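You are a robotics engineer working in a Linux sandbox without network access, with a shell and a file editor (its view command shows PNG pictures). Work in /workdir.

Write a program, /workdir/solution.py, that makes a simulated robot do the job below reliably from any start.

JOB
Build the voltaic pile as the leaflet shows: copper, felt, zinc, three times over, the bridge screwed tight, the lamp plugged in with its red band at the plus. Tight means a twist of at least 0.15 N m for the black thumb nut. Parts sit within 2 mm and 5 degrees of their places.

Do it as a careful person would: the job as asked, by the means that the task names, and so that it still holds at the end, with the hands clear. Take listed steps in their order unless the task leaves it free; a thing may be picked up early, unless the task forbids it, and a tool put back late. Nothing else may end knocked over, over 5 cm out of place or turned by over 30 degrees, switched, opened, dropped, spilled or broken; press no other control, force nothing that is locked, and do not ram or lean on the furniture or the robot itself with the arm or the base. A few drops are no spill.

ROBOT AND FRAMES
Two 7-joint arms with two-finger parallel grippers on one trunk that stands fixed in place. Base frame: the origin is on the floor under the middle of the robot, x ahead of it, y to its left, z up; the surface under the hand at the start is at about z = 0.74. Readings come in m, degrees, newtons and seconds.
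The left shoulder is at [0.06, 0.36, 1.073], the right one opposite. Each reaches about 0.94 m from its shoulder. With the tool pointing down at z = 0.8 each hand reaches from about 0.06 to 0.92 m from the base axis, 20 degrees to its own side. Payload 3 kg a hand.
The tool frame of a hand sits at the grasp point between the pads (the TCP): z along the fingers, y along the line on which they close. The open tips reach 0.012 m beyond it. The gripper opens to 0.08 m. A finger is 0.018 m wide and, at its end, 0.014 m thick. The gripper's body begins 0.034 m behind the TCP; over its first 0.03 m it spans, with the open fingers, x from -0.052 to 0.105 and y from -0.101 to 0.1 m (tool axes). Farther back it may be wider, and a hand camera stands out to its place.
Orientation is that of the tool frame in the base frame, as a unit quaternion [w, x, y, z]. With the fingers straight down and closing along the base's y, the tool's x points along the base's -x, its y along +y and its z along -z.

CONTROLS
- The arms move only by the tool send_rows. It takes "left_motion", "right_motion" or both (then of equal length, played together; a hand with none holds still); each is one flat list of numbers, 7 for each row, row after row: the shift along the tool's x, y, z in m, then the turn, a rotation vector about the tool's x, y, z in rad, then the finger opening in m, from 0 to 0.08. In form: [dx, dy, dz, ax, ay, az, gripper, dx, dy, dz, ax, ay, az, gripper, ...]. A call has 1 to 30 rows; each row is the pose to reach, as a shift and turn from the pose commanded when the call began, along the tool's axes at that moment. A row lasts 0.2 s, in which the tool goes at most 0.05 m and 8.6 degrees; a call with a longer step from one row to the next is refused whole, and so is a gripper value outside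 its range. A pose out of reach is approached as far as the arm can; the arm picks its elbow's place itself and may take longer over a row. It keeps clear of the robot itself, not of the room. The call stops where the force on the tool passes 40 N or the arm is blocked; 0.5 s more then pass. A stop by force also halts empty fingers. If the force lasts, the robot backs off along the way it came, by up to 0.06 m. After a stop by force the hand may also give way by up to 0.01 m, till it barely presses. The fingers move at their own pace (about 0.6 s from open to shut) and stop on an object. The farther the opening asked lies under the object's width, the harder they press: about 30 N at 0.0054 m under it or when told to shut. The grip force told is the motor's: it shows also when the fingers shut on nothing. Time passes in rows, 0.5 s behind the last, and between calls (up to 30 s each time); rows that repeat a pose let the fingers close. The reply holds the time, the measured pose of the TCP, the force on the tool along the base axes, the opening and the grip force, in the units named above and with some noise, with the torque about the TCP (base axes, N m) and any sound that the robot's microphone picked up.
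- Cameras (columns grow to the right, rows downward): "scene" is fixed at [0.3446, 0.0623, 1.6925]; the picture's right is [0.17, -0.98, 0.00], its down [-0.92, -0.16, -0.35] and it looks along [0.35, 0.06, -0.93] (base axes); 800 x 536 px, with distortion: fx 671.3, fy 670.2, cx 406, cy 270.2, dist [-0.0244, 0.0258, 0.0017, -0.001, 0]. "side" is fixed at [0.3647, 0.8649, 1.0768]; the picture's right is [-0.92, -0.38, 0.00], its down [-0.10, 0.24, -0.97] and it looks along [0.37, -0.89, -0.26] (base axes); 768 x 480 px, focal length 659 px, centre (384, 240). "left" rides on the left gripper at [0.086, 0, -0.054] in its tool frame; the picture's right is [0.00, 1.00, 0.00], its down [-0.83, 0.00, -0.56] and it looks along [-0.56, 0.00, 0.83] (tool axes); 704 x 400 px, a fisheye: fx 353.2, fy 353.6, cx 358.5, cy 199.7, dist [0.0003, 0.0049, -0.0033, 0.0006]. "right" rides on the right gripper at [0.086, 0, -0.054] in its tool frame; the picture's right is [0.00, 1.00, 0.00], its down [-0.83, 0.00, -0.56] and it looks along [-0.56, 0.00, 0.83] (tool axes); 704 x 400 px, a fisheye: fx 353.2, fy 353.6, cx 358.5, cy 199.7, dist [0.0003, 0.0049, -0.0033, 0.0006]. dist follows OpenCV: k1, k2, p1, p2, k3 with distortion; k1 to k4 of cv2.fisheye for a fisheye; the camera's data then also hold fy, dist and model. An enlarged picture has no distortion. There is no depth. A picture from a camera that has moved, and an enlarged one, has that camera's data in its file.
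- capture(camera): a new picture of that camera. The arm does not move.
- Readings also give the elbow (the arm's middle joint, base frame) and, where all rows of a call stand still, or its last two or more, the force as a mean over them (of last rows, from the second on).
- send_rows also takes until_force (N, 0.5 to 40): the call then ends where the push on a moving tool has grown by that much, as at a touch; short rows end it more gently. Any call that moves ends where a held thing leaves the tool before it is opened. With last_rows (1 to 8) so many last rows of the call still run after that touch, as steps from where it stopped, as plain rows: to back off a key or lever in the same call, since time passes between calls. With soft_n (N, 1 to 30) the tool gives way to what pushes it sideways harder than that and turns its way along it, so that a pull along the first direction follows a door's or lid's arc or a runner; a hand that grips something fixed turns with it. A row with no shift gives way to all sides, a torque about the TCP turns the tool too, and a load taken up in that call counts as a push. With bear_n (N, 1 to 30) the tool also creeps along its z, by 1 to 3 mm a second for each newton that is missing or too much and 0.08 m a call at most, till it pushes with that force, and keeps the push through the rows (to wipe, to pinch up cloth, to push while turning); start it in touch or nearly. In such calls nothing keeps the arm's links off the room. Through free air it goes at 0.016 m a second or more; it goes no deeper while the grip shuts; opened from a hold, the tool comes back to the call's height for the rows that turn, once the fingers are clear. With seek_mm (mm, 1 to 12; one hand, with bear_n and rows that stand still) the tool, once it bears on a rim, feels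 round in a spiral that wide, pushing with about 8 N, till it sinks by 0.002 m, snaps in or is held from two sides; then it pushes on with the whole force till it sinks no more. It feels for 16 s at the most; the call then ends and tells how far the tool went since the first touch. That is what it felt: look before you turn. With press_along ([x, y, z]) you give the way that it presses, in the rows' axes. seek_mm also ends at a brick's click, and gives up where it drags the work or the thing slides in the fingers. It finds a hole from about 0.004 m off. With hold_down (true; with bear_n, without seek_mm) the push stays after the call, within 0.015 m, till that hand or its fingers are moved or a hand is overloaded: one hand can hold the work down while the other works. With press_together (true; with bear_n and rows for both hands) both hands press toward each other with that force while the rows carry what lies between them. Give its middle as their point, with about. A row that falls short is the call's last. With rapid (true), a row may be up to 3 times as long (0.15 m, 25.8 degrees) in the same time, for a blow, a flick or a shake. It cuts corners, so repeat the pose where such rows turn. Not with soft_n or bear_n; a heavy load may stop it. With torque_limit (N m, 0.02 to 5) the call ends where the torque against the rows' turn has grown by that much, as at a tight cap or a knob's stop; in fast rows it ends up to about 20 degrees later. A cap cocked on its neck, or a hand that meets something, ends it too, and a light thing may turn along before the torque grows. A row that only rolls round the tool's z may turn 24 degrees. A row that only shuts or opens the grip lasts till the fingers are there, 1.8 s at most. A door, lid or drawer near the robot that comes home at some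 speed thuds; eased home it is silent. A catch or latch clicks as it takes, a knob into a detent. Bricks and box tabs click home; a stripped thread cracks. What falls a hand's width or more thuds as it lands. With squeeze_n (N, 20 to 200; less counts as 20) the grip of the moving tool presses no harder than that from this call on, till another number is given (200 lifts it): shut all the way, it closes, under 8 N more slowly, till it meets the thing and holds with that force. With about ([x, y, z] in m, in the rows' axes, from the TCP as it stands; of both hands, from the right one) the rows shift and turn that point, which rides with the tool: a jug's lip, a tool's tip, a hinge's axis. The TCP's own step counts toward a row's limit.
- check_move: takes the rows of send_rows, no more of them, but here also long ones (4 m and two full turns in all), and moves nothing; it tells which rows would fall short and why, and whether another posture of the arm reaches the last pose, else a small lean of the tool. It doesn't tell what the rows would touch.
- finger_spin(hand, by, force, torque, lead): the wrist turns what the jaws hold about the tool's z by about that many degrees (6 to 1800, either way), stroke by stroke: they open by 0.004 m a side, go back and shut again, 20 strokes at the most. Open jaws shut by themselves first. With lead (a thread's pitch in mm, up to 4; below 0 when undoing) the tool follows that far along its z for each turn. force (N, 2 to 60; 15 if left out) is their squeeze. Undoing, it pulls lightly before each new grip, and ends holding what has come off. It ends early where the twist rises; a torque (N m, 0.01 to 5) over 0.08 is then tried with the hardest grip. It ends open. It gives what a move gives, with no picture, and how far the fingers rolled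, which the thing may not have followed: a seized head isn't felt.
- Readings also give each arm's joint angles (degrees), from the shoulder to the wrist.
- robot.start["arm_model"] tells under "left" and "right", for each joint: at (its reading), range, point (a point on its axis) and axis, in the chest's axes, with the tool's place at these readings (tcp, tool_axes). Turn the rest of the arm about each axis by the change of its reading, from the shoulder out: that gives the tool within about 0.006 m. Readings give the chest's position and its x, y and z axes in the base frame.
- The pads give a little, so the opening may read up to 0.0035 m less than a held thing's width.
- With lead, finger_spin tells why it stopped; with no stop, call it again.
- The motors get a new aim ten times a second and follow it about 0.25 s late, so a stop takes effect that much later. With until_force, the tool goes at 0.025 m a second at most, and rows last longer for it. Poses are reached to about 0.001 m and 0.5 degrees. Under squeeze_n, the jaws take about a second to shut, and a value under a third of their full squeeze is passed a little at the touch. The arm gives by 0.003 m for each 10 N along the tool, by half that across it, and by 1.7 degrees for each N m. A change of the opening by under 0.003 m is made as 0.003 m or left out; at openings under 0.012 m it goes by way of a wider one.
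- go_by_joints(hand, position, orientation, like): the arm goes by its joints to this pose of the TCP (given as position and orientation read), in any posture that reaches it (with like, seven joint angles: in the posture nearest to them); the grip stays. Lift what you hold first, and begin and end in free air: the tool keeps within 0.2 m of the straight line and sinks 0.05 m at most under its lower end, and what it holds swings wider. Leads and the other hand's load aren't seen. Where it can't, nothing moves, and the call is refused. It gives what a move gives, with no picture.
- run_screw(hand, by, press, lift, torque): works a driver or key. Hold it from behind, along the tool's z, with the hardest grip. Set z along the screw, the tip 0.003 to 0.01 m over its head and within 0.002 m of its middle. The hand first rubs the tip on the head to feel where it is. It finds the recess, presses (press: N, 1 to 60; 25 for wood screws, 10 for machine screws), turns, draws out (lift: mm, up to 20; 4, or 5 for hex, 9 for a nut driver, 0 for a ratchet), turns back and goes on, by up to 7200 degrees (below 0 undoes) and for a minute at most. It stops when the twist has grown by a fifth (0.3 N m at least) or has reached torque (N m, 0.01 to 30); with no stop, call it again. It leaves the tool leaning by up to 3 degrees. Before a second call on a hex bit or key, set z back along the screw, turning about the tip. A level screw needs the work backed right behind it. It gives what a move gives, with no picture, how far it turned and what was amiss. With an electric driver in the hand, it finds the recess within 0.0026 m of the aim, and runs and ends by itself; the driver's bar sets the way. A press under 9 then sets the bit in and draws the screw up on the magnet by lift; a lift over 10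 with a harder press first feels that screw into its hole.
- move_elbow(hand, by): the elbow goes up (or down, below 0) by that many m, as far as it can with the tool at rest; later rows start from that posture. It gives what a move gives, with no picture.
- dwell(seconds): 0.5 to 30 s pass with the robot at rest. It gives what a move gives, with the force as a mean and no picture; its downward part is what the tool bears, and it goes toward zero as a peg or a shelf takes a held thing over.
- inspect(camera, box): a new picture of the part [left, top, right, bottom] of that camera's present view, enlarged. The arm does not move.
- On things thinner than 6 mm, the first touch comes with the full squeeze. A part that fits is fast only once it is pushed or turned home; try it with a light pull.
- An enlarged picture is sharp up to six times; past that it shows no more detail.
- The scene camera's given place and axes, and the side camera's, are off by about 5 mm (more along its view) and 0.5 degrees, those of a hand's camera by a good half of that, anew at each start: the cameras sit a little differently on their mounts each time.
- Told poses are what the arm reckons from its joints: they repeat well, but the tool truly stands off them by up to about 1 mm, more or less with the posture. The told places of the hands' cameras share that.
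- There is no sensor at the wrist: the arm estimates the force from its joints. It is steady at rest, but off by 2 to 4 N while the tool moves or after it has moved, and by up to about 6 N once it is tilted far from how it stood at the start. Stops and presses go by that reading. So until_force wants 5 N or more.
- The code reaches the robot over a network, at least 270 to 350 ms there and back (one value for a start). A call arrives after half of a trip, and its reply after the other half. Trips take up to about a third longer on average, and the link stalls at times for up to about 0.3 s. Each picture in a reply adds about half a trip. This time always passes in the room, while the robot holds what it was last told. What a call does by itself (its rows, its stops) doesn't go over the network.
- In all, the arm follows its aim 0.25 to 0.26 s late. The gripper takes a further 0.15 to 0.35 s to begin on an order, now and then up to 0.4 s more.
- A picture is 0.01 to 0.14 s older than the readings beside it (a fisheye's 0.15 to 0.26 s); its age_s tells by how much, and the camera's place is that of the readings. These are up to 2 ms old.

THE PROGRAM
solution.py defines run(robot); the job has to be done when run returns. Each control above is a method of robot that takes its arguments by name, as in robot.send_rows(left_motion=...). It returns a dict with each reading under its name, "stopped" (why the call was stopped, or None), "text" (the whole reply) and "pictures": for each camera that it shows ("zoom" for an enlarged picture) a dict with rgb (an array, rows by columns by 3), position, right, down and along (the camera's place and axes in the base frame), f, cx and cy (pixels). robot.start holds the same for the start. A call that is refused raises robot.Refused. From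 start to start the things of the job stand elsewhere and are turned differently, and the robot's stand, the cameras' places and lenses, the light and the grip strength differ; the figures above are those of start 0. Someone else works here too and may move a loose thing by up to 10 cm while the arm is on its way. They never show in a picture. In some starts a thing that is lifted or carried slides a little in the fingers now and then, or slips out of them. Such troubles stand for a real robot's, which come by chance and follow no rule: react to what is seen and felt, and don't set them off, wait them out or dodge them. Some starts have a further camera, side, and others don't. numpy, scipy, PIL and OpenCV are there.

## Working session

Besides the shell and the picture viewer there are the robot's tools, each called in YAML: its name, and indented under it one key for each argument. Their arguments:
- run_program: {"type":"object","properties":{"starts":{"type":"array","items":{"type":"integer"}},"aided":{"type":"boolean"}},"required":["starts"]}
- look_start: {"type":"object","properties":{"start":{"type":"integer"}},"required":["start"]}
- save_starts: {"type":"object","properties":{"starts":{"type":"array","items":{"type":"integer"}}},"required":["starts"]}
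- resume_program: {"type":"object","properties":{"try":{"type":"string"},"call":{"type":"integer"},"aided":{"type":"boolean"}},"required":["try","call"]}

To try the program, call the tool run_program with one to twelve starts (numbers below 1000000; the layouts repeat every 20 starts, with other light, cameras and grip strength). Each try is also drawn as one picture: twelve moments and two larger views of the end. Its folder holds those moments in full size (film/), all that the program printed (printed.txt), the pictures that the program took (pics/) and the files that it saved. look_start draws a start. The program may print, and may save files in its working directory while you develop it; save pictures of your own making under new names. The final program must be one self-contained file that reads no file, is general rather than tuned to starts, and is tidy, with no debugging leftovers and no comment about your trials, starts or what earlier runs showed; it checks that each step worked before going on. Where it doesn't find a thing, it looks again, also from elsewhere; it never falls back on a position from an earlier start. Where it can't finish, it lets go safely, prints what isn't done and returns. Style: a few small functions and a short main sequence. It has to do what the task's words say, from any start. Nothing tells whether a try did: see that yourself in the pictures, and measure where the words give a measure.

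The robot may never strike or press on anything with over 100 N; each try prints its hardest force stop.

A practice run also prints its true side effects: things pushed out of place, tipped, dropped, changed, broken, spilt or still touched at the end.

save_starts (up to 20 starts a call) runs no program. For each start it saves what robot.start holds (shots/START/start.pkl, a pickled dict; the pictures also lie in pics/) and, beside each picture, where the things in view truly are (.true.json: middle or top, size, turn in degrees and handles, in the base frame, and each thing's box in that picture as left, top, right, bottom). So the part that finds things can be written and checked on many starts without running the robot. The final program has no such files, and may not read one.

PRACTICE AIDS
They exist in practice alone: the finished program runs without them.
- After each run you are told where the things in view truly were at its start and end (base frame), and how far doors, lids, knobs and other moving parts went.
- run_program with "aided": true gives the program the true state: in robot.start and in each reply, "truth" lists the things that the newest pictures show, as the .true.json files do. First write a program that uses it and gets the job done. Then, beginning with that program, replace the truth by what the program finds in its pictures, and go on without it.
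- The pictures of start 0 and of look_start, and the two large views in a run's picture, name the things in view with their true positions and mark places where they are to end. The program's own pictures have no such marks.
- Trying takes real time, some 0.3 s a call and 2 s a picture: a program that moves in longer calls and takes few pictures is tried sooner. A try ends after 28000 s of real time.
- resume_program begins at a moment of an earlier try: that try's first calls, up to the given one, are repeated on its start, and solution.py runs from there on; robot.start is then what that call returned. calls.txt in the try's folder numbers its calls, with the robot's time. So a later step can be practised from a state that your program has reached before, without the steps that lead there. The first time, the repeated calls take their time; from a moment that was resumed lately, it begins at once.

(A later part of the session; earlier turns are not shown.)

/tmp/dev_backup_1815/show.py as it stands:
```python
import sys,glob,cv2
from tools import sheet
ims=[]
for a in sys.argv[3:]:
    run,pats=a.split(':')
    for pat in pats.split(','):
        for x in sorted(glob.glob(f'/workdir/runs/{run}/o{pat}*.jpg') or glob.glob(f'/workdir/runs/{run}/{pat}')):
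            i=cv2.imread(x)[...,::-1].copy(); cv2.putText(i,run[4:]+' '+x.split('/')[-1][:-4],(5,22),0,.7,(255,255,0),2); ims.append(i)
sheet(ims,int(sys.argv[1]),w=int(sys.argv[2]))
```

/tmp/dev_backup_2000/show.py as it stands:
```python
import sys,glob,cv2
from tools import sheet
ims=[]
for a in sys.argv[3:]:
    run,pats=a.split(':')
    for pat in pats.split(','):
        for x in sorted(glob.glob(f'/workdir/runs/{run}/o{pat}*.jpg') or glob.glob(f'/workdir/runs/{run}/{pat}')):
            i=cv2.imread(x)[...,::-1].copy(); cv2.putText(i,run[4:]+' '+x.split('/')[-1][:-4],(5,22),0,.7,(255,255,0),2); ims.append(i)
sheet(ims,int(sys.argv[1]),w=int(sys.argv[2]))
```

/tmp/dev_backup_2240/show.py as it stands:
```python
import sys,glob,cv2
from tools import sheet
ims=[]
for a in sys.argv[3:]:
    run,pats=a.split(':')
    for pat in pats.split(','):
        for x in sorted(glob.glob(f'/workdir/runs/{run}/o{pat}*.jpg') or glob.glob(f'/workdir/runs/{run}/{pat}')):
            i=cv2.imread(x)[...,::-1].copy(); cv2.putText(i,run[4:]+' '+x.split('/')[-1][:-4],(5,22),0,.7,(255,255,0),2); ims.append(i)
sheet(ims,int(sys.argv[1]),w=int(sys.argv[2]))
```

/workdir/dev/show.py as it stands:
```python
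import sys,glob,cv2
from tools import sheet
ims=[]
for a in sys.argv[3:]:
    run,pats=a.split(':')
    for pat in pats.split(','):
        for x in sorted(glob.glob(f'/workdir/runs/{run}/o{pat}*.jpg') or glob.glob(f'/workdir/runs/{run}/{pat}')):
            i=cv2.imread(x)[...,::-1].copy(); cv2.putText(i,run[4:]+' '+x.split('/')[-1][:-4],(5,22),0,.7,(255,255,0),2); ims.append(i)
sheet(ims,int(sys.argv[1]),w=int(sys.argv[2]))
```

View /workdir/runs/045_start136/film.png

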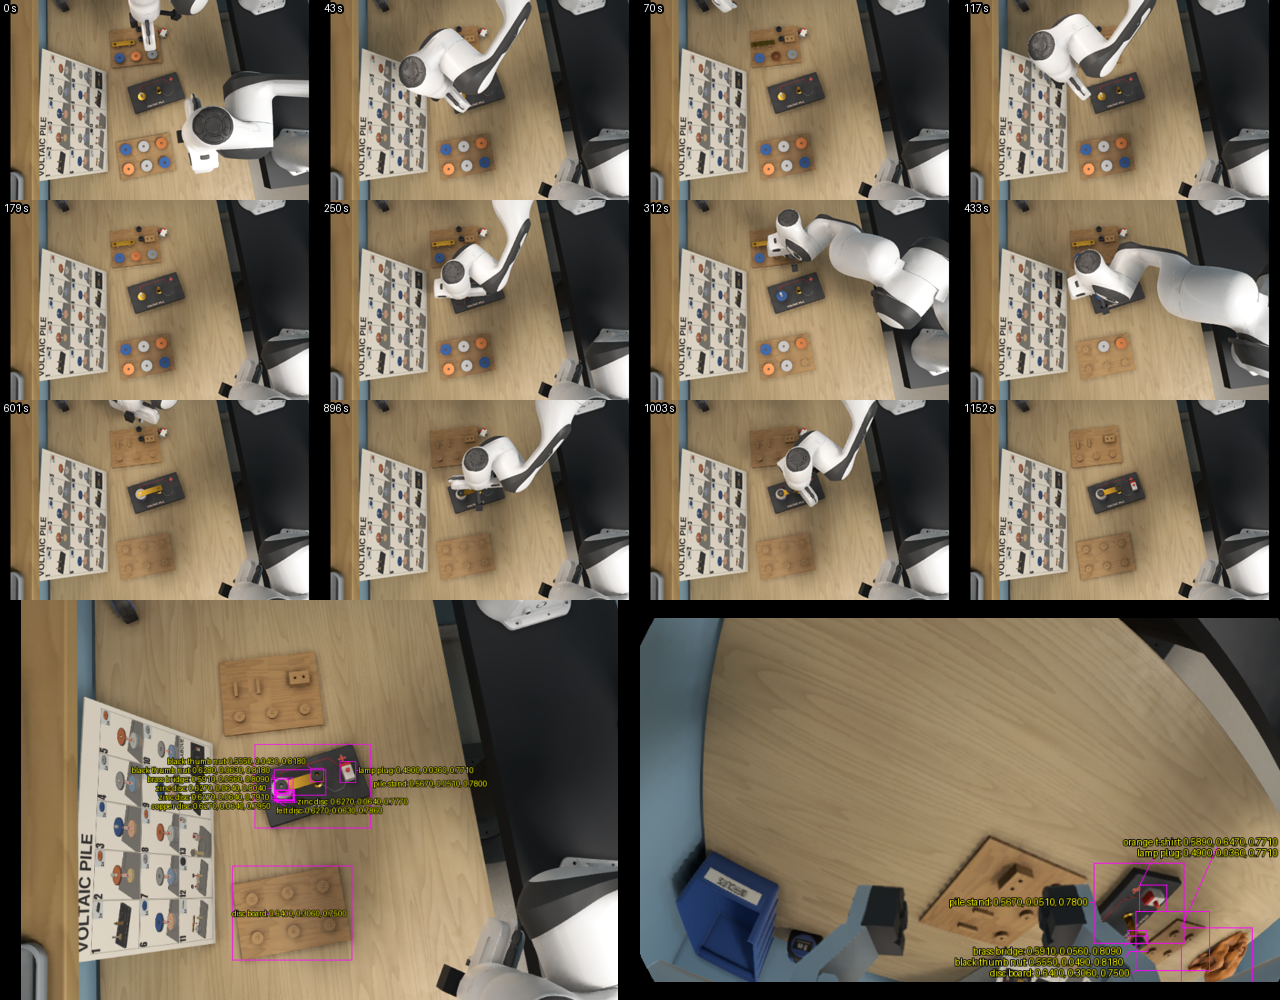

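```bash
cd /workdir; sed -n '/step 11/,/step 12/p' runs/045_start130/log.txt | cut -c1-190 | head -60; cd dev; python3 show.py 3 420 045_start130:276,28 ; sed -n '/step 3 /,/step 4/p' ../runs/045_start131/log.txt | cut -c1-250
```

```text
[255 555s] ==== step 11 nut
[256 560s] L travel<park [ 379.9  440.  1000.4] F [0.1, -2.3, -0.3] o 31.5 0.2     E395
[257 564s] R travel<pick_up [ 772.8 -153.8  850.9] F [0.2, -2.0, 0.7] o 32.5 0.0     E-279
[258 566s] R travel<pick_up [ 772.  -152.   822.7] F [0.8, -2.6, -0.2] o 32.5 0.1     E-278
[259 566s]   fit pick_up nut [ 771.5 -151.5  748. ] y-1.6 t0.0 q0.76 p0.85 d [-0.6  0.7 -0.  -0.   0.  -0.3]
[260 571s] R close_on<pick_up [ 771.7 -151.7  787.4] F [0.8, -2.3, 1.8] o 32.5 0.0 {'until_force': 15}    E-272
[261 574s] R close_on<pick_up [ 771.2 -151.   761.9] F [1.2, -1.3, 2.2] o 32.5 0.0 {'until_force': 8}    E-270
[262 576s] R grip<close_on [ 771.2 -151.   761.8] F [1.0, -3.4, 1.9] o 24.8 29.1     E-270
[263 578s] R close_on<pick_up [ 771.3 -151.   781.8] F [0.0, -0.9, -0.1] o 24.8 28.7     E-272
[263 578s] STOP nut table [470.   30.3 754.9] y90.0 t180.0
[264 581s] R travel<hover [ 770.8 -151.2  853.8] F [0.5, -1.0, 1.2] o 24.8 28.6     E-277
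[265 585s] R travel<hover [471.3  30.8 855.2] F [0.2, -1.4, 1.4] o 24.8 29.4     E-241
[266 587s] R travel<hover [469.7  30.4 802.3] F [-0.1, -1.9, 0.6] o 24.8 29.0     E-222
[267 587s]   fit check_load nut [469.5  30.2 788. ] y90.2 t0.1 q0.83 p0.81 d [-0.2  0.  -0.5 -0.1 -0.   0. ]
[267 587s]   fit check_load nut [469.5  30.3 788. ] y90.2 t0.1 q0.83 p0.80 d [-0.   0.1 -0.  -0.  -0.   0. ]
[268 590s] R travel<lay_down [470.3  30.  767. ] F [0.2, -1.9, 1.3] o 24.8 29.2     E-210
[269 594s] R lay_down<advance [470.2  30.1 753.9] F [1.4, -2.8, 1.2] o 24.8 28.5 {'until_force': 6}    E-205
[270 596s] R grip<let_go [470.2  30.1 753.9] F [1.5, -2.8, 1.0] o 34.8 0.1     E-205
[271 599s] R travel<park [470.1  30.5 850.6] F [0.7, -2.7, -0.5] o 34.8 0.0     E-240
[272 602s] R travel<park [ 379.7 -379.9  999.2] F [0.3, -1.8, 1.4] o 34.8 0.0     E-383
[273 604s] L lift_elbow<travel [ 379.7  439.9 1000.4] F [-1.2, -0.5, -1.0] o 31.5 0.1 {'by': 0.3}    E354
[274 607s] L travel<pick_up [470.   30.3 851.8] F [-0.1, -1.4, 0.3] o 31.5 0.0     E271
[275 609s] L travel<pick_up [470.7  30.1 815.7] F [-1.2, -1.7, 0.0] o 31.5 0.1     E260
[276 609s]   fit pick_up nut [470.1  35.6 748. ] y90.2 t0.0 q0.00 p0.00 d [ 0.1  5.6  8.  -0.  -0.  -0. ]
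[276 609s] PRINT Step 11: the nut is no longer where it was.
[277 612s] L travel<park [470.4  29.4 852. ] F [-0.1, -1.9, -1.7] o 31.5 0.0     E271
[278 615s] L travel<park [ 380.9  440.2 1001. ] F [1.0, -0.9, 0.5] o 31.5 0.1     E353
[279 619s] R travel<watch [494.9  54.5 938.5] F [2.0, -2.8, -0.5] o 79.5 0.0     E-227
[281 619s]   fit scan nut [544.2  81.7 740. ] y-4.3 t0.0 q0.73 p0.91 d [-0.1 -0.   0.   0.  -0.  -0.4]
[282 629s] R travel<park [ 380.8 -379.5  998.1] F [0.2, -2.7, 1.9] o 79.5 0.1     E-379
[283 633s] L travel<pick_up [543.7  82.1 849.9] F [0.0, -0.4, -0.4] o 31.5 0.1     E284
[284 635s] L travel<pick_up [544.7  81.9 815.7] F [-0.1, -0.9, -0.3] o 31.5 0.0     E277
[285 635s]   fit pick_up nut [545.4  84.  740. ] y-4.3 t0.0 q0.70 p0.85 d [ 1.2  2.3  0.  -0.   0.  -0. ]
[286 641s] L close_on<pick_up [545.8  84.  780.4] F [-0.1, -1.2, 0.5] o 31.5 0.1 {'until_force': 15}    E270
[287 643s] L close_on<pick_up [545.1  84.1 756.3] F [0.2, -1.0, 0.1] o 31.5 0.0 {'until_force': 8}    E264
[288 645s] L grip<close_on [545.1  84.1 756.3] F [0.1, -1.0, 0.0] o 24.8 29.3     E264
[289 648s] L close_on<pick_up [545.5  83.7 775.7] F [-0.2, -0.2, -1.1] o 24.8 28.8     E269
[289 648s] STOP nut seat [734.9 113.9 826.8] y-71.7 t179.8
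[290 650s] L travel<hover [545.7  83.7 856.9] F [-1.1, -1.8, -0.9] o 24.8 28.5     E288
[291 654s] L travel<hover [734.3 113.4 875.6] F [-0.8, 0.2, -0.6] o 24.8 28.8     E285
[292 654s]   fit check_load nut [734.7 113.9 859.8] y-71.9 t0.5 q0.80 p0.91 d [ 0.3  0.7  0.5  0.5  0.1 -0. ]
[292 654s]   fit check_load nut [734.8 113.4 859.6] y-71.9 t0.2 q0.82 p0.91 d [ 0.2 -0.5 -0.3  0.  -0.  -0. ]
[293 654s]   fit check_stand stand [689.2 155.4 760.1] y138.4 t0.1 q0.88 p0.59 d [ 0.4  0.5  0.1 -0.  -0.   0.1]
[294 657s] L approach<screw_on [735.  114.1 849.6] F [-0.7, -0.7, 0.3] o 24.8 29.2 {'until_force': 12}    E284
[295 659s] L approach<screw_on [735.5 114.3 838.7] F [-0.2, -0.7, 0.4] o 24.8 28.7 {'until_force': 12}    E283
[296 661s] L screw_on<advance [735.  114.3 833.7] F [0.0, -1.0, 0.5] o 24.8 29.0 {'until_force': 6} stopped in row 5 (left hand): the force on the tool changed by as much as was asked; the c
[297 712s] L spin<tighten [734.9 113.6 829.6] F [-0.3, -2.0, -0.2] o 39.0 0.0 {'by': 720, 'force': 15, 'torque': 0.25, 'lead': 1.25}   720.0 E288
[298 714s] L tighten<screw_on [735.  114.  831.7] F [0.1, -2.0, -0.6] o 39.0 0.0 {'until_force': 10}    E289
[299 765s] L spin<tighten [734.9 113.4 827.9] F [-1.0, -0.8, 0.3] o 38.7 0.0 {'by': 720, 'force': 15, 'torque': 0.25, 'lead': 1.25}   720.0 E290
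[300 767s] L tighten<screw_on [734.  113.9 828.6] F [-0.9, -0.7, 0.4] o 38.7 0.2 {'until_force': 10}    E289
[301 818s] L spin<tighten [734.8 113.2 825.5] F [-0.6, -2.3, -0.2] o 39.5 0.1 {'by': 720, 'force': 15, 'torque': 0.25, 'lead': 1.25} it turns too hard, or the strokes slip, at about 0.24 N m
[302 823s] L tighten<screw_on [735.4 114.6 826.7] F [-1.2, -1.5, 1.6] o 39.5 0.1 {'until_force': 10}    E290
[303 835s] L spin<tighten [734.8 114.4 826.4] F [-0.1, -1.5, -0.5] o 38.5 0.1 {'by': 720, 'force': 40, 'torque': 0.25, 'lead': 1.25} the twist at the wrist rose to the torque asked for  2.0 
[304 837s] L tighten<screw_on [734.9 114.6 826.4] F [-0.4, -1.2, 0.8] o 38.5 0.0 {'until_force': 10}    E290
[305 850s] L spin<tighten [734.9 114.8 826.4] F [-0.1, -0.6, 0.2] o 38.5 0.1 {'by': 720, 'force': 40, 'torque': 0.25, 'lead': 1.25} the twist at the wrist rose to the torque asked for  2.0 E
[306 852s] L is_seated<attempt [734.9 114.8 875.7] F [0.3, -1.4, 0.0] o 38.5 0.1     E302
[307 852s]   fit is_seated nut [735.1 113.6 811. ] y138.4 t0.6 q0.82 p0.85 d [-0.4 -0.6  0.4  0.6 -0.2  0. ]
[307 852s] ==== step 12 nut
[111 258s] ==== step 3 zinc
[112 261s] L travel<park [707.4   9.8 853.7] F [-0.1, -2.2, -0.9] o 51.7 0.1     E238
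[113 265s] L travel<park [ 378.7  438.4 1001.9] F [-0.4, -1.3, 0.2] o 51.7 0.0     E362
[114 268s] R travel<pick_up [ 562.1 -172.6  851.1] F [-0.6, -0.7, -0.4] o 52.6 0.0     E-317
[115 270s] R travel<pick_up [ 562.5 -170.1  826.7] F [0.7, -0.6, -0.4] o 52.6 0.1     E-313
[116 270s]   fit pick_up zinc [ 562.2 -170.7  756.5] y-9.1 t0.0 q0.95 p0.98 d [-0.1  0.3  0.   0.  -0.  -0. ]
[117 274s] R close_on<pick_up [ 562.6 -170.9  791.2] F [0.1, -0.6, 0.8] o 52.6 0.0 {'until_force': 15}    E-308
[118 277s] R close_on<pick_up [ 561.8 -170.2  766.3] F [-1.5, -0.3, 1.9] o 52.6 0.0 {'until_force': 8}    E-303
[119 279s] R grip<close_on [ 561.9 -170.2  766.3] F [-1.5, -0.7, 2.0] o 42.6 43.9     E-303
[120 282s] R close_on<pick_up [ 561.7 -170.9  786. ] F [-0.4, 1.2, -0.9] o 42.6 44.7     E-307
[120 282s] STOP zinc seat [708.1  10.2 819.5] y71.5 t179.7
[121 284s] R travel<hover [ 561.9 -170.5  851.5] F [0.0, 0.3, -0.1] o 42.6 44.1     E-317
[122 287s] R travel<hover [708.2   9.8 868.4] F [0.4, -0.4, -0.4] o 42.6 44.1     E-239
[123 287s]   fit check_load zinc [707.3  10.3 858.4] y71.7 t0.6 q0.98 p0.84 d [-0.8  0.7 -0.2  0.5 -0.  -0. ]
[123 287s]   fit check_load zinc [707.2   9.9 858.7] y71.7 t0.2 q0.97 p0.84 d [-0.1 -0.4  0.3  0.  -0.  -0. ]
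[124 287s]   fit check_stand stand [646.3  -0.7 760. ] y-168.5 t0.0 q0.96 p0.75 d [-1.   1.8  0.   0.   0.  -0. ]
[125 291s] R approach<slip_on [707.8  11.5 844.1] F [0.0, 0.3, 0.2] o 42.6 43.9 {'until_force': 12}    E-236
[126 294s] R approach<slip_on [708.7  11.7 832. ] F [-0.2, -0.2, 1.4] o 42.6 43.4 {'until_force': 12}    E-235
[127 296s] R thread<slip_on [708.9  11.9 821.4] F [-0.7, -0.3, 2.7] o 42.6 43.7 {'until_force': 10} stopped in row 6 (right hand): the force on the tool changed by as much as was asked; the commanded pose now l   E-233
[128 316s] R press<thread [708.1   8.1 786.6] F [-4.2, -1.1, 5.1] o 42.6 44.2 {'bear_n': 6, 'seek_mm': 2}    E-230
[129 318s] R grip<let_go [707.7   8.  786.8] F [-1.0, -0.8, 1.5] o 52.5 0.0     E-231
[130 320s] R is_seated<attempt [709.3   7.3 837.5] F [-0.9, 1.8, -1.1] o 52.5 0.1     E-236
[131 320s]   fit is_seated zinc [706.7  10.  773.4] y-168.5 t2.0 q0.55 p1.00 d [-0.3 -1.7 -1.1 -1.9  0.7  0. ]
[131 320s] ==== step 4 copper
```

View /workdir/v/a.png

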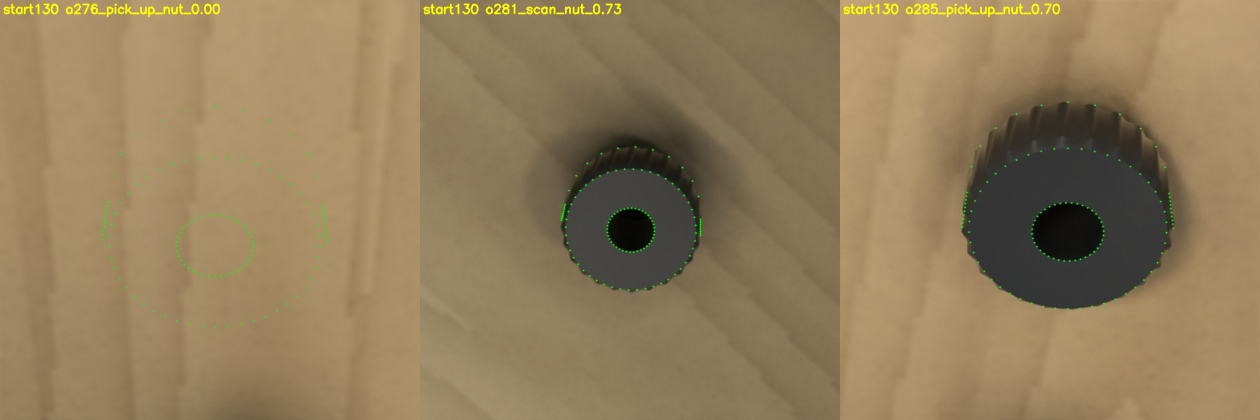

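run_program:
  starts: [120,121,122,123,124,125,126,127]

```text
start 120: the program ran to its end; ended at 1176 s after 369 calls; force stops 0; side effects: none; picture: runs/046_start120/film.png
truly, at the start (base frame, m): pile stand middle [0.664, 0.131, 0.78], turned 117.0 degrees; copper disc middle [0.812, 0.395, 0.759], turned -87.0 degrees; felt disc middle [0.669, 0.388, 0.76], turned -87.0 degrees; zinc disc middle [0.663, -0.072, 0.759], turned -90.0 degrees; copper disc middle [0.672, 0.312, 0.759], turned -87.0 degrees; felt disc middle [0.807, -0.072, 0.76], turned -90.0 degrees; zinc disc middle [0.744, 0.316, 0.759], turned -87.0 degrees; copper disc middle [0.735, -0.072, 0.759], turned -90.0 degrees; felt disc middle [0.816, 0.319, 0.76], turned -87.0 degrees; zinc disc middle [0.74, 0.392, 0.759], turned -87.0 degrees; brass bridge middle [0.785, -0.14, 0.759], turned 0.0 degrees; black thumb nut middle [0.778, -0.191, 0.755], turned 160.0 degrees; black thumb nut middle [0.695, -0.187, 0.755], turned -34.0 degrees; lamp plug middle [0.599, -0.166, 0.75], turned 176.0 degrees; fittings board middle [0.735, -0.125, 0.753], turned -90.0 degrees; disc board middle [0.742, 0.354, 0.75], turned -87.0 degrees
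truly, at the end (base frame, m): pile stand middle [0.663, 0.131, 0.78], turned 118.0 degrees; copper disc middle [0.692, 0.077, 0.781], turned -103.0 degrees; felt disc middle [0.692, 0.076, 0.772], turned -113.0 degrees; zinc disc middle [0.692, 0.076, 0.805], turned -69.0 degrees; copper disc middle [0.692, 0.077, 0.767], turned -104.0 degrees; felt disc middle [0.692, 0.077, 0.8], turned -51.0 degrees; zinc disc middle [0.692, 0.076, 0.791], turned -103.0 degrees; copper disc middle [0.692, 0.076, 0.795], turned -67.0 degrees; felt disc middle [0.692, 0.077, 0.786], turned -103.0 degrees; zinc disc middle [0.692, 0.077, 0.777], turned -107.0 degrees; brass bridge middle [0.676, 0.109, 0.809], turned 117.0 degrees; black thumb nut middle [0.692, 0.076, 0.818], turned -52.0 degrees; black thumb nut middle [0.658, 0.142, 0.818], turned 101.0 degrees; lamp plug middle [0.627, 0.2, 0.771], turned 118.0 degrees
The pile is built.

start 121: the program ran to its end; ended at 1552 s after 415 calls; force stops 0; side effects: none; picture: runs/046_start121/film.png
truly, at the start (base frame, m): pile stand middle [0.568, 0.141, 0.78], turned -29.0 degrees; copper disc middle [0.695, 0.385, 0.759], turned -91.0 degrees; felt disc middle [0.551, 0.388, 0.76], turned -91.0 degrees; zinc disc middle [0.562, -0.077, 0.759], turned -89.0 degrees; copper disc middle [0.55, 0.312, 0.759], turned -91.0 degrees; felt disc middle [0.706, -0.074, 0.76], turned -89.0 degrees; zinc disc middle [0.622, 0.31, 0.759], turned -91.0 degrees; copper disc middle [0.634, -0.075, 0.759], turned -89.0 degrees; felt disc middle [0.694, 0.309, 0.76], turned -91.0 degrees; zinc disc middle [0.623, 0.386, 0.759], turned -91.0 degrees; brass bridge middle [0.686, -0.142, 0.759], turned 1.0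 degrees; black thumb nut middle [0.69, -0.185, 0.755], turned 144.0 degrees; black thumb nut middle [0.611, -0.195, 0.755], turned 13.0 degrees; lamp plug middle [0.467, -0.128, 0.75], turned -96.0 degrees; disc board middle [0.623, 0.348, 0.75], turned -91.0 degrees; fittings board middle [0.635, -0.128, 0.753], turned -89.0 degrees
truly, at the end (base frame, m): pile stand middle [0.566, 0.141, 0.78], turned -30.0 degrees; copper disc middle [0.512, 0.173, 0.795], turned -131.0 degrees; felt disc middle [0.513, 0.172, 0.772], turned -123.0 degrees; zinc disc middle [0.512, 0.172, 0.777], turned -75.0 degrees; copper disc middle [0.512, 0.173, 0.781], turned -115.0 degrees; felt disc middle [0.512, 0.172, 0.799], turned -41.0 degrees; zinc disc middle [0.513, 0.172, 0.791], turned -117.0 degrees; copper disc middle [0.513, 0.173, 0.767], turned -75.0 degrees; felt disc middle [0.513, 0.172, 0.786], turned -112.0 degrees; zinc disc middle [0.512, 0.172, 0.804], turned -120.0 degrees; brass bridge middle [0.544, 0.153, 0.809], turned 150.0 degrees; black thumb nut middle [0.576, 0.135, 0.818], turned -79.0 degrees; black thumb nut middle [0.512, 0.172, 0.818], turned 94.0 degrees; lamp plug middle [0.634, 0.102, 0.771], turned -30.0 degrees; disc board middle [0.623, 0.348, 0.75], turned -91.0 degrees; orange t-shirt middle [0.589, 0.697, 0.771], its own corners (two of the hem, then the upper outer ends) [[0.621, 0.708, 0.749], [0.595, 0.715, 0.741], [0.531, 0.783, 0.741], [0.616, 0.597, 0.742]], the middle of its top edge [0.545, 0.68, 0.742], 21% lying open
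The pile is built.

start 122: the program ran to its end; ended at 1155 s after 368 calls; force stops 0; side effects: none; picture: runs/046_start122/film.png
truly, at the start (base frame, m): pile stand middle [0.668, -0.012, 0.78], turned -105.0 degrees; copper disc middle [0.767, 0.249, 0.759], turned -93.0 degrees; felt disc middle [0.623, 0.256, 0.76], turned -93.0 degrees; zinc disc middle [0.613, -0.222, 0.759], turned -90.0 degrees; copper disc middle [0.62, 0.18, 0.759], turned -93.0 degrees; felt disc middle [0.757, -0.222, 0.76], turned -90.0 degrees; zinc disc middle [0.692, 0.177, 0.759], turned -93.0 degrees; copper disc middle [0.685, -0.222, 0.759], turned -90.0 degrees; felt disc middle [0.764, 0.173, 0.76], turned -93.0 degrees; zinc disc middle [0.695, 0.252, 0.759], turned -93.0 degrees; brass bridge middle [0.735, -0.29, 0.759], turned 0.0 degrees; black thumb nut middle [0.75, -0.344, 0.755], turned -90.0 degrees; black thumb nut middle [0.688, -0.352, 0.755], turned -152.0 degrees; lamp plug middle [0.535, -0.289, 0.75], turned -23.0 degrees; disc board middle [0.693, 0.214, 0.75], turned -93.0 degrees; fittings board middle [0.685, -0.275, 0.753], turned -90.0 degrees
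truly, at the end (base frame, m): pile stand middle [0.667, -0.012, 0.78], turned -106.0 degrees; copper disc middle [0.684, 0.048, 0.795], turned -122.0 degrees; felt disc middle [0.684, 0.047, 0.772], turned -111.0 degrees; zinc disc middle [0.684, 0.048, 0.805], turned -43.0 degrees; copper disc middle [0.684, 0.048, 0.781], turned -102.0 degrees; felt disc middle [0.684, 0.048, 0.786], turned -76.0 degrees; zinc disc middle [0.684, 0.047, 0.777], turned -112.0 degrees; copper disc middle [0.684, 0.048, 0.767], turned -78.0 degrees; felt disc middle [0.685, 0.048, 0.8], turned -126.0 degrees; zinc disc middle [0.684, 0.048, 0.791], turned -107.0 degrees; brass bridge middle [0.674, 0.012, 0.809], turned 74.0 degrees; black thumb nut middle [0.684, 0.048, 0.818], turned 18.0 degrees; black thumb nut middle [0.664, -0.023, 0.818], turned 6.0 degrees; lamp plug middle [0.646, -0.087, 0.771], turned -106.0 degrees; orange t-shirt middle [0.639, 0.547, 0.771], its own corners (two of the hem, then the upper outer ends) [[0.671, 0.558, 0.749], [0.645, 0.565, 0.741], [0.581, 0.633, 0.741], [0.666, 0.447, 0.742]], the middle of its top edge [0.595, 0.53, 0.742], 21% lying open; fittings board middle [0.686, -0.275, 0.753], turned -90.0 degrees
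Step 9: the part slipped out of the fingers.
The pile is built.

start 123: the program ran to its end; ended at 1291 s after 370 calls; force stops 0; side effects: none; picture: runs/046_start123/film.png
truly, at the start (base frame, m): pile stand middle [0.658, 0.083, 0.78], turned 71.0 degrees; copper disc middle [0.752, 0.356, 0.759], turned -92.0 degrees; felt disc middle [0.608, 0.36, 0.76], turned -92.0 degrees; zinc disc middle [0.622, -0.127, 0.759], turned -86.0 degrees; copper disc middle [0.606, 0.284, 0.759], turned -92.0 degrees; felt disc middle [0.765, -0.117, 0.76], turned -86.0 degrees; zinc disc middle [0.678, 0.282, 0.759], turned -92.0 degrees; copper disc middle [0.693, -0.122, 0.759], turned -86.0 degrees; felt disc middle [0.75, 0.28, 0.76], turned -92.0 degrees; zinc disc middle [0.68, 0.358, 0.759], turned -92.0 degrees; brass bridge middle [0.748, -0.186, 0.759], turned 4.0 degrees; black thumb nut middle [0.767, -0.239, 0.755], turned -86.0 degrees; black thumb nut middle [0.649, -0.254, 0.755], turned 70.0 degrees; lamp plug middle [0.532, -0.215, 0.75], turned 119.0 degrees; fittings board middle [0.697, -0.175, 0.753], turned -86.0 degrees; disc board middle [0.679, 0.32, 0.75], turned -92.0 degrees
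truly, at the end (base frame, m): pile stand middle [0.658, 0.082, 0.78], turned 71.0 degrees; copper disc middle [0.637, 0.024, 0.781], turned -122.0 degrees; felt disc middle [0.637, 0.023, 0.799], turned -119.0 degrees; zinc disc middle [0.637, 0.024, 0.791], turned -82.0 degrees; copper disc middle [0.637, 0.023, 0.767], turned -117.0 degrees; felt disc middle [0.637, 0.024, 0.786], turned -66.0 degrees; zinc disc middle [0.637, 0.024, 0.804], turned -122.0 degrees; copper disc middle [0.637, 0.024, 0.795], turned -74.0 degrees; felt disc middle [0.637, 0.024, 0.772], turned -114.0 degrees; zinc disc middle [0.637, 0.024, 0.777], turned -125.0 degrees; brass bridge middle [0.65, 0.058, 0.809], turned 70.0 degrees; black thumb nut middle [0.637, 0.024, 0.818], turned 4.0 degrees; black thumb nut middle [0.662, 0.093, 0.818], turned -117.0 degrees; lamp plug middle [0.684, 0.155, 0.771], turned 71.0 degrees; orange t-shirt middle [0.639, 0.647, 0.771], its own corners (two of the hem, then the upper outer ends) [[0.671, 0.658, 0.749], [0.645, 0.665, 0.741], [0.581, 0.733, 0.741], [0.666, 0.547, 0.742]], the middle of its top edge [0.595, 0.63, 0.742], 21% lying open; disc board middle [0.679, 0.32, 0.75], turned -92.0 degrees
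The pile is built.

start 124: the program ran to its end; ended at 1297 s after 417 calls; force stops 0; side effects: none; picture: runs/046_start124/film.png
truly, at the start (base frame, m): pile stand middle [0.633, 0.207, 0.78], turned -3.0 degrees; copper disc middle [0.697, 0.457, 0.759], turned -90.0 degrees; felt disc middle [0.553, 0.456, 0.76], turned -90.0 degrees; zinc disc middle [0.56, -0.025, 0.759], turned -90.0 degrees; copper disc middle [0.554, 0.38, 0.759], turned -90.0 degrees; felt disc middle [0.704, -0.026, 0.76], turned -90.0 degrees; zinc disc middle [0.626, 0.38, 0.759], turned -90.0 degrees; copper disc middle [0.632, -0.025, 0.759], turned -90.0 degrees; felt disc middle [0.698, 0.381, 0.76], turned -90.0 degrees; zinc disc middle [0.625, 0.456, 0.759], turned -90.0 degrees; brass bridge middle [0.681, -0.094, 0.759], turned 0.0 degrees; black thumb nut middle [0.734, -0.143, 0.755], turned 130.0 degrees; black thumb nut middle [0.664, -0.137, 0.755], turned 33.0 degrees; lamp plug middle [0.495, -0.091, 0.75], turned -119.0 degrees; fittings board middle [0.632, -0.078, 0.753], turned -90.0 degrees; disc board middle [0.625, 0.418, 0.75], turned -90.0 degrees
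truly, at the end (base frame, m): pile stand middle [0.629, 0.207, 0.78], turned -3.0 degrees; copper disc middle [0.567, 0.211, 0.795], turned -122.0 degrees; felt disc middle [0.567, 0.21, 0.772], turned -117.0 degrees; zinc disc middle [0.567, 0.21, 0.777], turned -69.0 degrees; copper disc middle [0.567, 0.21, 0.781], turned -115.0 degrees; felt disc middle [0.567, 0.21, 0.8], turned -51.0 degrees; zinc disc middle [0.567, 0.21, 0.805], turned -116.0 degrees; copper disc middle [0.567, 0.209, 0.767], turned -74.0 degrees; felt disc middle [0.567, 0.21, 0.786], turned -106.0 degrees; zinc disc middle [0.567, 0.21, 0.791], turned -114.0 degrees; brass bridge middle [0.604, 0.208, 0.809], turned -2.0 degrees; black thumb nut middle [0.641, 0.206, 0.818], turned 7.0 degrees; black thumb nut middle [0.567, 0.21, 0.818], turned 144.0 degrees; lamp plug middle [0.707, 0.203, 0.771], turned -3.0 degrees; disc board middle [0.625, 0.418, 0.75], turned -90.0 degrees; orange t-shirt middle [0.589, 0.747, 0.771], its own corners (two of the hem, then the upper outer ends) [[0.621, 0.758, 0.749], [0.595, 0.765, 0.741], [0.53, 0.833, 0.741], [0.616, 0.647, 0.742]], the middle of its top edge [0.545, 0.73, 0.742], 21% lying open
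Step 13: the fingers didn't close well on the plug.
The pile is built.

start 125: the program ran to its end; ended at 1170 s after 378 calls; force stops 1, the hardest at 40 N; side effects: none; picture: runs/046_start125/film.png
truly, at the start (base frame, m): pile stand middle [0.6, -0.015, 0.78], turned -20.0 degrees; copper disc middle [0.757, 0.238, 0.759], turned -90.0 degrees; felt disc middle [0.613, 0.238, 0.76], turned -90.0 degrees; zinc disc middle [0.613, -0.222, 0.759], turned -90.0 degrees; copper disc middle [0.613, 0.162, 0.759], turned -90.0 degrees; felt disc middle [0.757, -0.222, 0.76], turned -90.0 degrees; zinc disc middle [0.685, 0.162, 0.759], turned -90.0 degrees; copper disc middle [0.685, -0.222, 0.759], turned -90.0 degrees; felt disc middle [0.757, 0.162, 0.76], turned -90.0 degrees; zinc disc middle [0.685, 0.238, 0.759], turned -90.0 degrees; brass bridge middle [0.735, -0.29, 0.759], turned 0.0 degrees; black thumb nut middle [0.787, -0.35, 0.755], turned -112.0 degrees; black thumb nut middle [0.591, -0.351, 0.755], turned -30.0 degrees; lamp plug middle [0.535, -0.247, 0.75], turned 141.0 degrees; disc board middle [0.685, 0.2, 0.75], turned -90.0 degrees; fittings board middle [0.685, -0.275, 0.753], turned -90.0 degrees
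truly, at the end (base frame, m): pile stand middle [0.599, -0.015, 0.78], turned -20.0 degrees; copper disc middle [0.542, 0.006, 0.795], turned -127.0 degrees; felt disc middle [0.541, 0.006, 0.772], turned -107.0 degrees; zinc disc middle [0.542, 0.006, 0.791], turned -69.0 degrees; copper disc middle [0.541, 0.006, 0.767], turned -97.0 degrees; felt disc middle [0.542, 0.006, 0.786], turned -40.0 degrees; zinc disc middle [0.541, 0.006, 0.777], turned -107.0 degrees; copper disc middle [0.542, 0.006, 0.781], turned -58.0 degrees; felt disc middle [0.541, 0.006, 0.8], turned -129.0 degrees; zinc disc middle [0.541, 0.006, 0.804], turned -108.0 degrees; brass bridge middle [0.576, -0.006, 0.809], turned 160.0 degrees; black thumb nut middle [0.611, -0.019, 0.818], turned 69.0 degrees; black thumb nut middle [0.541, 0.006, 0.818], turned 67.0 degrees; lamp plug middle [0.673, -0.042, 0.771], turned -20.0 degrees; orange t-shirt middle [0.639, 0.547, 0.771], its own corners (two of the hem, then the upper outer ends) [[0.671, 0.558, 0.749], [0.645, 0.565, 0.741], [0.581, 0.633, 0.741], [0.666, 0.447, 0.742]], the middle of its top edge [0.595, 0.53, 0.742], 21% lying open; fittings board middle [0.685, -0.275, 0.753], turned -90.0 degrees
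The pile is built.

start 126: the program ran to its end; ended at 1181 s after 371 calls; force stops 0; side effects: none; picture: runs/046_start126/film.png
truly, at the start (base frame, m): pile stand middle [0.62, 0.088, 0.78], turned 59.0 degrees; copper disc middle [0.742, 0.363, 0.759], turned -93.0 degrees; felt disc middle [0.599, 0.37, 0.76], turned -93.0 degrees; zinc disc middle [0.613, -0.122, 0.759], turned -90.0 degrees; copper disc middle [0.595, 0.294, 0.759], turned -93.0 degrees; felt disc middle [0.757, -0.122, 0.76], turned -90.0 degrees; zinc disc middle [0.667, 0.291, 0.759], turned -93.0 degrees; copper disc middle [0.685, -0.122, 0.759], turned -90.0 degrees; felt disc middle [0.738, 0.287, 0.76], turned -93.0 degrees; zinc disc middle [0.671, 0.366, 0.759], turned -93.0 degrees; brass bridge middle [0.735, -0.19, 0.759], turned 0.0 degrees; black thumb nut middle [0.778, -0.251, 0.755], turned 91.0 degrees; black thumb nut middle [0.675, -0.244, 0.755], turned -90.0 degrees; lamp plug middle [0.535, -0.122, 0.75], turned 162.0 degrees; disc board middle [0.669, 0.328, 0.75], turned -93.0 degrees; fittings board middle [0.685, -0.175, 0.753], turned -90.0 degrees
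truly, at the end (base frame, m): pile stand middle [0.619, 0.088, 0.78], turned 59.0 degrees; copper disc middle [0.587, 0.035, 0.781], turned -123.0 degrees; felt disc middle [0.586, 0.034, 0.786], turned -132.0 degrees; zinc disc middle [0.587, 0.035, 0.804], turned -84.0 degrees; copper disc middle [0.587, 0.035, 0.767], turned -118.0 degrees; felt disc middle [0.586, 0.035, 0.799], turned -38.0 degrees; zinc disc middle [0.586, 0.035, 0.791], turned -121.0 degrees; copper disc middle [0.587, 0.035, 0.795], turned -72.0 degrees; felt disc middle [0.586, 0.035, 0.772], turned -126.0 degrees; zinc disc middle [0.587, 0.035, 0.777], turned -122.0 degrees; brass bridge middle [0.606, 0.066, 0.809], turned 58.0 degrees; black thumb nut middle [0.625, 0.098, 0.818], turned -80.0 degrees; black thumb nut middle [0.587, 0.035, 0.818], turned -17.0 degrees; lamp plug middle [0.66, 0.154, 0.771], turned 59.0 degrees; disc board middle [0.669, 0.328, 0.75], turned -93.0 degrees; orange t-shirt middle [0.639, 0.647, 0.771], its own corners (two of the hem, then the upper outer ends) [[0.671, 0.658, 0.749], [0.645, 0.665, 0.741], [0.581, 0.733, 0.741], [0.666, 0.547, 0.742]], the middle of its top edge [0.595, 0.63, 0.742], 21% lying open
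The pile is built.

start 127: the program ran to its end; ended at 1169 s after 377 calls; force stops 1, the hardest at 40 N; side effects: none; picture: runs/046_start127/film.png
truly, at the start (base frame, m): pile stand middle [0.746, -0.031, 0.78], turned 46.0 degrees; copper disc middle [0.794, 0.27, 0.759], turned -81.0 degrees; felt disc middle [0.652, 0.247, 0.76], turned -81.0 degrees; zinc disc middle [0.675, -0.223, 0.759], turned -94.0 degrees; copper disc middle [0.664, 0.172, 0.759], turned -81.0 degrees; felt disc middle [0.818, -0.233, 0.76], turned -94.0 degrees; zinc disc middle [0.735, 0.183, 0.759], turned -81.0 degrees; copper disc middle [0.746, -0.228, 0.759], turned -94.0 degrees; felt disc middle [0.806, 0.195, 0.76], turned -81.0 degrees; zinc disc middle [0.723, 0.258, 0.759], turned -81.0 degrees; brass bridge middle [0.792, -0.299, 0.759], turned -4.0 degrees; black thumb nut middle [0.778, -0.363, 0.755], turned 174.0 degrees; black thumb nut middle [0.728, -0.349, 0.755], turned -94.0 degrees; lamp plug middle [0.606, -0.344, 0.751], turned 180.0 degrees; disc board middle [0.729, 0.221, 0.75], turned -81.0 degrees; fittings board middle [0.743, -0.281, 0.753], turned -94.0 degrees
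truly, at the end (base frame, m): pile stand middle [0.713, -0.047, 0.78], turned 45.0 degrees; copper disc middle [0.67, -0.091, 0.767], turned -109.0 degrees; felt disc middle [0.67, -0.09, 0.785], turned -101.0 degrees; zinc disc middle [0.669, -0.091, 0.79], turned -71.0 degrees; copper disc middle [0.669, -0.091, 0.794], turned -101.0 degrees; felt disc middle [0.67, -0.09, 0.772], turned -75.0 degrees; zinc disc middle [0.669, -0.091, 0.777], turned -97.0 degrees; copper disc middle [0.67, -0.091, 0.78], turned -68.0 degrees; felt disc middle [0.669, -0.091, 0.799], turned -107.0 degrees; zinc disc middle [0.669, -0.091, 0.804], turned -126.0 degrees; brass bridge middle [0.696, -0.065, 0.809], turned 44.0 degrees; black thumb nut middle [0.722, -0.039, 0.818], turned -6.0 degrees; black thumb nut middle [0.669, -0.091, 0.817], turned -47.0 degrees; lamp plug middle [0.769, 0.007, 0.771], turned 45.0 degrees; orange t-shirt middle [0.689, 0.547, 0.771], its own corners (two of the hem, then the upper outer ends) [[0.721, 0.558, 0.749], [0.695, 0.565, 0.741], [0.631, 0.633, 0.741], [0.716, 0.447, 0.742]], the middle of its top edge [0.645, 0.53, 0.742], 21% lying open; fittings board middle [0.743, -0.281, 0.753], turned -94.0 degrees
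Step 9: the part slipped out of the fingers.
The pile is built.
```

```bash
cd /workdir; python3 dev/summ.py 046 175
```

```text
## 046_start120 [369 1176s] cpu 90.206057665 minE -423
   5 felt [165 372s] fit is_seated felt [691.4 78.5 783.2] y116.9 t3.8 q0.52 p0.91 d [-0.6 1.4 0.6 -3.4 -1.7 -0. ]
   10 bridg [240 538s] fit pick_up bridge [ 786.3 -140.3 756.5] y-0.4 t0.0 q0.94 p1.00 d [-1.9 -0.1 5.8 -2.5 2.3 0.1]
   13 plug [316 1054s] STOP plug table [470.4 30. 762.2] y-0.0 t179.9
   13 plug [333 1097s] STOP plug holder [ 668.4 -138.3 786.3] y-90.8 t139.8
   13 plug [360 1154s] fit check_stand stand [663. 131.9 760. ] y117.3 t0.0 q0.52 p0.75 d [-2.2 1.6 0. 0. 0. 0.7]
   spins 
## 046_start121 [415 1552s] cpu 109.350312814 minE -459
    [6 9s] fit find_stand stand [566.9 143.7 764.1] y-28.9 t0.1 q0.98 p0.75 d [ 0.6 -0.3 4. 0.1 -0. 0.5]
   4 copper [152 356s] L thread<slip_on [513.6 171.8 820.8] F [0.7, -0.7, -0.2] o 43.0 29.2 {'until_force': 10} stopped in row 5 (left hand): FORCE; the commanded pose now li E305
   4 copper [153 376s] L press<thread [513.2 171.9 789.9] F [-0.7, -1.1, 4.4] o 43.0 28.6 {'bear_n': 6, 'seek_mm': 2} E301
   5 felt [171 413s] L thread<slip_on [513. 171.1 821.6] F [-0.6, -0.3, 0.2] o 36.4 27.9 {'until_force': 10} stopped in row 6 (left hand): FORCE; the commanded pose now li E310
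   13 plug [337 1369s] STOP plug table [470.2 30.1 760. ] y30.1 t179.8
   13 plug [354 1415s] STOP plug table [ 424.7 -171.6 768.1] y29.9 t119.9
   13 plug [376 1466s] STOP plug holder [ 574.6 -147.8 784. ] y1.4 t130.1
   13 plug [386 1482s] fit check_holder holder [ 567. -151.6 765.2] y91.9 t0.0 q0.34 p0.00 d [-0.6 -3.6 0.3 -0. -0. 0.6]
   spins 
## 046_start122 [368 1155s] cpu 86.184537986 minE -460
   5 felt [159 343s] fit is_seated felt [685.1 46.7 783.4] y-105.6 t4.7 q0.46 p0.89 d [-0.5 -1.7 0.8 4.4 -1.5 -0. ]
   9 zinc [221 474s] R travel<hover [ 613.8 -220.9 852.7] F [0.7, -0.5, -1.7] o 32.9 0.0 stopped in row 6 (right hand): the held thing left the tool; E-322
   9 zinc [223 478s] PRINT Step 9: the part slipped out of the fingers.
   9 zinc [241 526s] R press<thread [684.5 49.2 815.1] F [1.5, 0.1, 1.0] o 42.5 29.8 {'bear_n': 6, 'seek_mm': 2} stopped in row 3 (right hand): it sank and bears again, or is held from 
   13 plug [318 1047s] STOP plug table [470. 30.6 759. ] y89.8 t180.0
   13 plug [334 1085s] STOP plug holder [ 618.5 -299.5 786. ] y89.8 t140.0
   13 plug [359 1134s] fit check_stand stand [668.7 -11.6 760.1] y-105.9 t0.1 q0.52 p0.78 d [-0.8 -0.6 0.1 -0. 0. -0.5]
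   spins 
## 046_start123 [370 1291s] cpu 94.003031536 minE -453
   2 felt [105 253s] L thread<slip_on [637.2 23.3 823.4] F [0.6, -1.8, 2.7] o 37.4 20.4 {'until_force': 10} stopped in row 6 (left hand): FORCE; the commanded pose now li E230
   13 plug [314 1163s] STOP plug table [470. 29.5 759.8] y90.2 t180.0
   13 plug [330 1202s] STOP plug holder [ 632.1 -204.9 785.9] y93.9 t140.0
   spins 
## 046_start124 [417 1297s] cpu 101.434769927 minE -414
    [6 10s] fit find_stand stand [632.8 209.2 766.7] y-2.9 t0.0 q0.97 p0.86 d [-2.5 -2.6 6.7 0. 0. -0.6]
   12 nut [290 831s] STOP nut table [410. 29.8 755.5] y90.0 t179.8
   13 plug [334 1107s] PRINT Step 13: the fingers didn't close well on the plug.
   13 plug [351 1149s] STOP plug table [ 425.6 -171. 768.1] y29.9 t119.8
   13 plug [371 1196s] STOP plug holder [568.5 -96.6 786. ] y179.2 t139.9
   13 plug [378 1209s] fit check_load plug [562.9 -96.8 813.8] y89.4 t4.3 q0.95 p0.83 d [ 0.2 0.2 -3. -0.2 -4.1 -0.2]
   13 plug [379 1209s] STOP plug holder [568.7 -97.6 788.8] y179.7 t135.7
   13 plug [385 1220s] R thread<stand_in_holder [568.4 -97.6 798.6] F [-0.1, -0.8, 1.8] o 20.6 25.9 {'until_force': 10} stopped in row 5 (right hand): FORCE; the commanded pose now l E-2
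   13 plug [386 1224s] R press<thread [568.9 -97.9 786.4] F [0.2, -0.6, 1.7] o 20.6 26.1 {'bear_n': 6, 'seek_mm': 2} stopped in row 3 (right hand): it sank and bears again, or is held fr
   13 plug [406 1270s] fit check_stand stand [629.2 206.8 759.9] y-2.8 t0.1 q0.45 p0.68 d [-2.6 0.5 -0.1 -0. 0. -0.1]
   spins 
## 046_start125 [378 1170s] cpu 104.72200737300001 minE -464
   2 felt [101 236s] fit pick_up felt [613. 238.1 756.5] y-7.0 t0.0 q0.87 p0.98 d [ 1.7 -0.9 -2.8 -6. -32.3 -0.9]
   2 felt [116 268s] L thread<slip_on [542.4 5.4 830.8] F [1.5, 0.7, 1.6] o 35.9 34.7 {'until_force': 10} stopped in row 4 (left hand): FORCE; the commanded pose now li E254
   2 felt [117 275s] L press<thread [542.2 6.5 785.2] F [1.5, 0.4, 0.2] o 35.5 34.3 {'bear_n': 6, 'seek_mm': 2} stopped in row 3 (left hand): the force on the tool passed its limit at 4
   10 bridg [249 553s] fit pick_up bridge [ 735.9 -291. 756.5] y0.0 t0.0 q0.94 p1.00 d [ 0.1 -0.2 2.3 5.6 2.6 0.5]
   13 plug [329 1062s] STOP plug table [410. 30.6 759.3] y90.1 t179.8
   13 plug [344 1098s] STOP plug holder [ 617.6 -302.7 784.9] y90.0 t129.8
   spins 
## 046_start126 [371 1181s] cpu 86.30879177199999 minE -460
    [6 9s] fit find_stand stand [617.4 92.6 763. ] y59.5 t0.2 q1.00 p0.91 d [ 0.3 0.2 3. 0.2 -0.1 0.1]
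   2 felt [108 242s] L thread<slip_on [588.8 35.5 828.2] F [0.2, -0.4, -0.3] o 41.9 40.3 {'until_force': 10} stopped in row 5 (left hand): FORCE; the commanded pose now li E248
   2 felt [109 247s] L press<thread [586.6 36.2 821.7] F [1.8, -0.6, 0.3] o 42.9 40.2 {'bear_n': 6, 'seek_mm': 2} stopped in row 3 (left hand): it sank and bears again, or is held from 
   5 felt [163 363s] L thread<slip_on [587.5 35.1 828. ] F [0.0, -1.0, 0.8] o 40.6 40.8 {'until_force': 10} stopped in row 5 (left hand): FORCE; the commanded pose now li E251
   5 felt [164 368s] L press<thread [587.2 37.4 821.7] F [-0.5, -1.0, 0.9] o 42.6 39.6 {'bear_n': 6, 'seek_mm': 2} stopped in row 3 (left hand): it sank and bears again, or is held from
   13 plug [314 1050s] STOP plug table [410. 30.3 759.3] y-90.1 t179.9
   13 plug [333 1096s] STOP plug holder [ 618.4 -201.3 785.9] y89.7 t140.0
   spins 
## 046_start127 [377 1169s] cpu 79.005334003 minE -506
    [69 156s] R travel<draw_nearer [752.5 -23.2 869.5] F [0.3, -0.8, 0.8] o 32.2 0.0 E-242
    [71 158s] R travel<draw_nearer [753.7 -23.9 841.8] F [-0.5, -0.8, 0.5] o 32.2 0.2 E-240
    [72 162s] R draw_nearer<run [754.2 -23.3 792. ] F [-0.5, 0.2, -0.6] o 32.2 0.0 {'until_force': 8} E-236
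    [73 164s] R grip<draw_nearer [754. -23.1 791. ] F [-2.0, 0.1, 1.3] o 13.8 24.6 E-236
    [74 167s] R draw_nearer<run [721.3 -40. 791.2] F [2.8, 2.6, 0.6] o 13.8 24.7 {'until_force': 25} E-248
    [75 169s] R grip<draw_nearer [721.3 -40. 791.2] F [0.2, -0.8, 0.6] o 32.0 0.1 E-248
    [76 171s] R draw_nearer<run [720.4 -40.6 866.8] F [-0.5, 0.0, -0.5] o 32.0 0.0 E-256
   9 zinc [233 520s] L travel<hover [723.6 259. 853.5] F [-0.2, -0.7, 2.0] o 9.7 0.0 stopped in row 5 (left hand): the held thing left the tool; E321
   9 zinc [235 524s] PRINT Step 9: the part slipped out of the fingers.
   10 bridg [260 578s] fit pick_up bridge [ 791.1 -300.7 756.5] y-3.9 t0.0 q0.97 p1.00 d [-1.4 -0.6 5.3 0. 3. 0.3]
   13 plug [337 1084s] STOP plug holder [ 672. -304. 785.4] y85.9 t129.9
   13 plug [367 1149s] fit check_load plug [766.7 5. 804.9] y44.3 t1.1 q0.88 p0.69 d [-1.3 -1.9 -3.7 -0.6 0.6 -0.6]
   13 plug [372 1159s] R press<plug_in [769.3 7.3 783.7] F [1.2, -1.2, 1.2] o 35.2 24.8 {'bear_n': 28, 'soft_n': 4} stopped in row 4 (right hand): the force on the tool passed its limit 
   spins 
```

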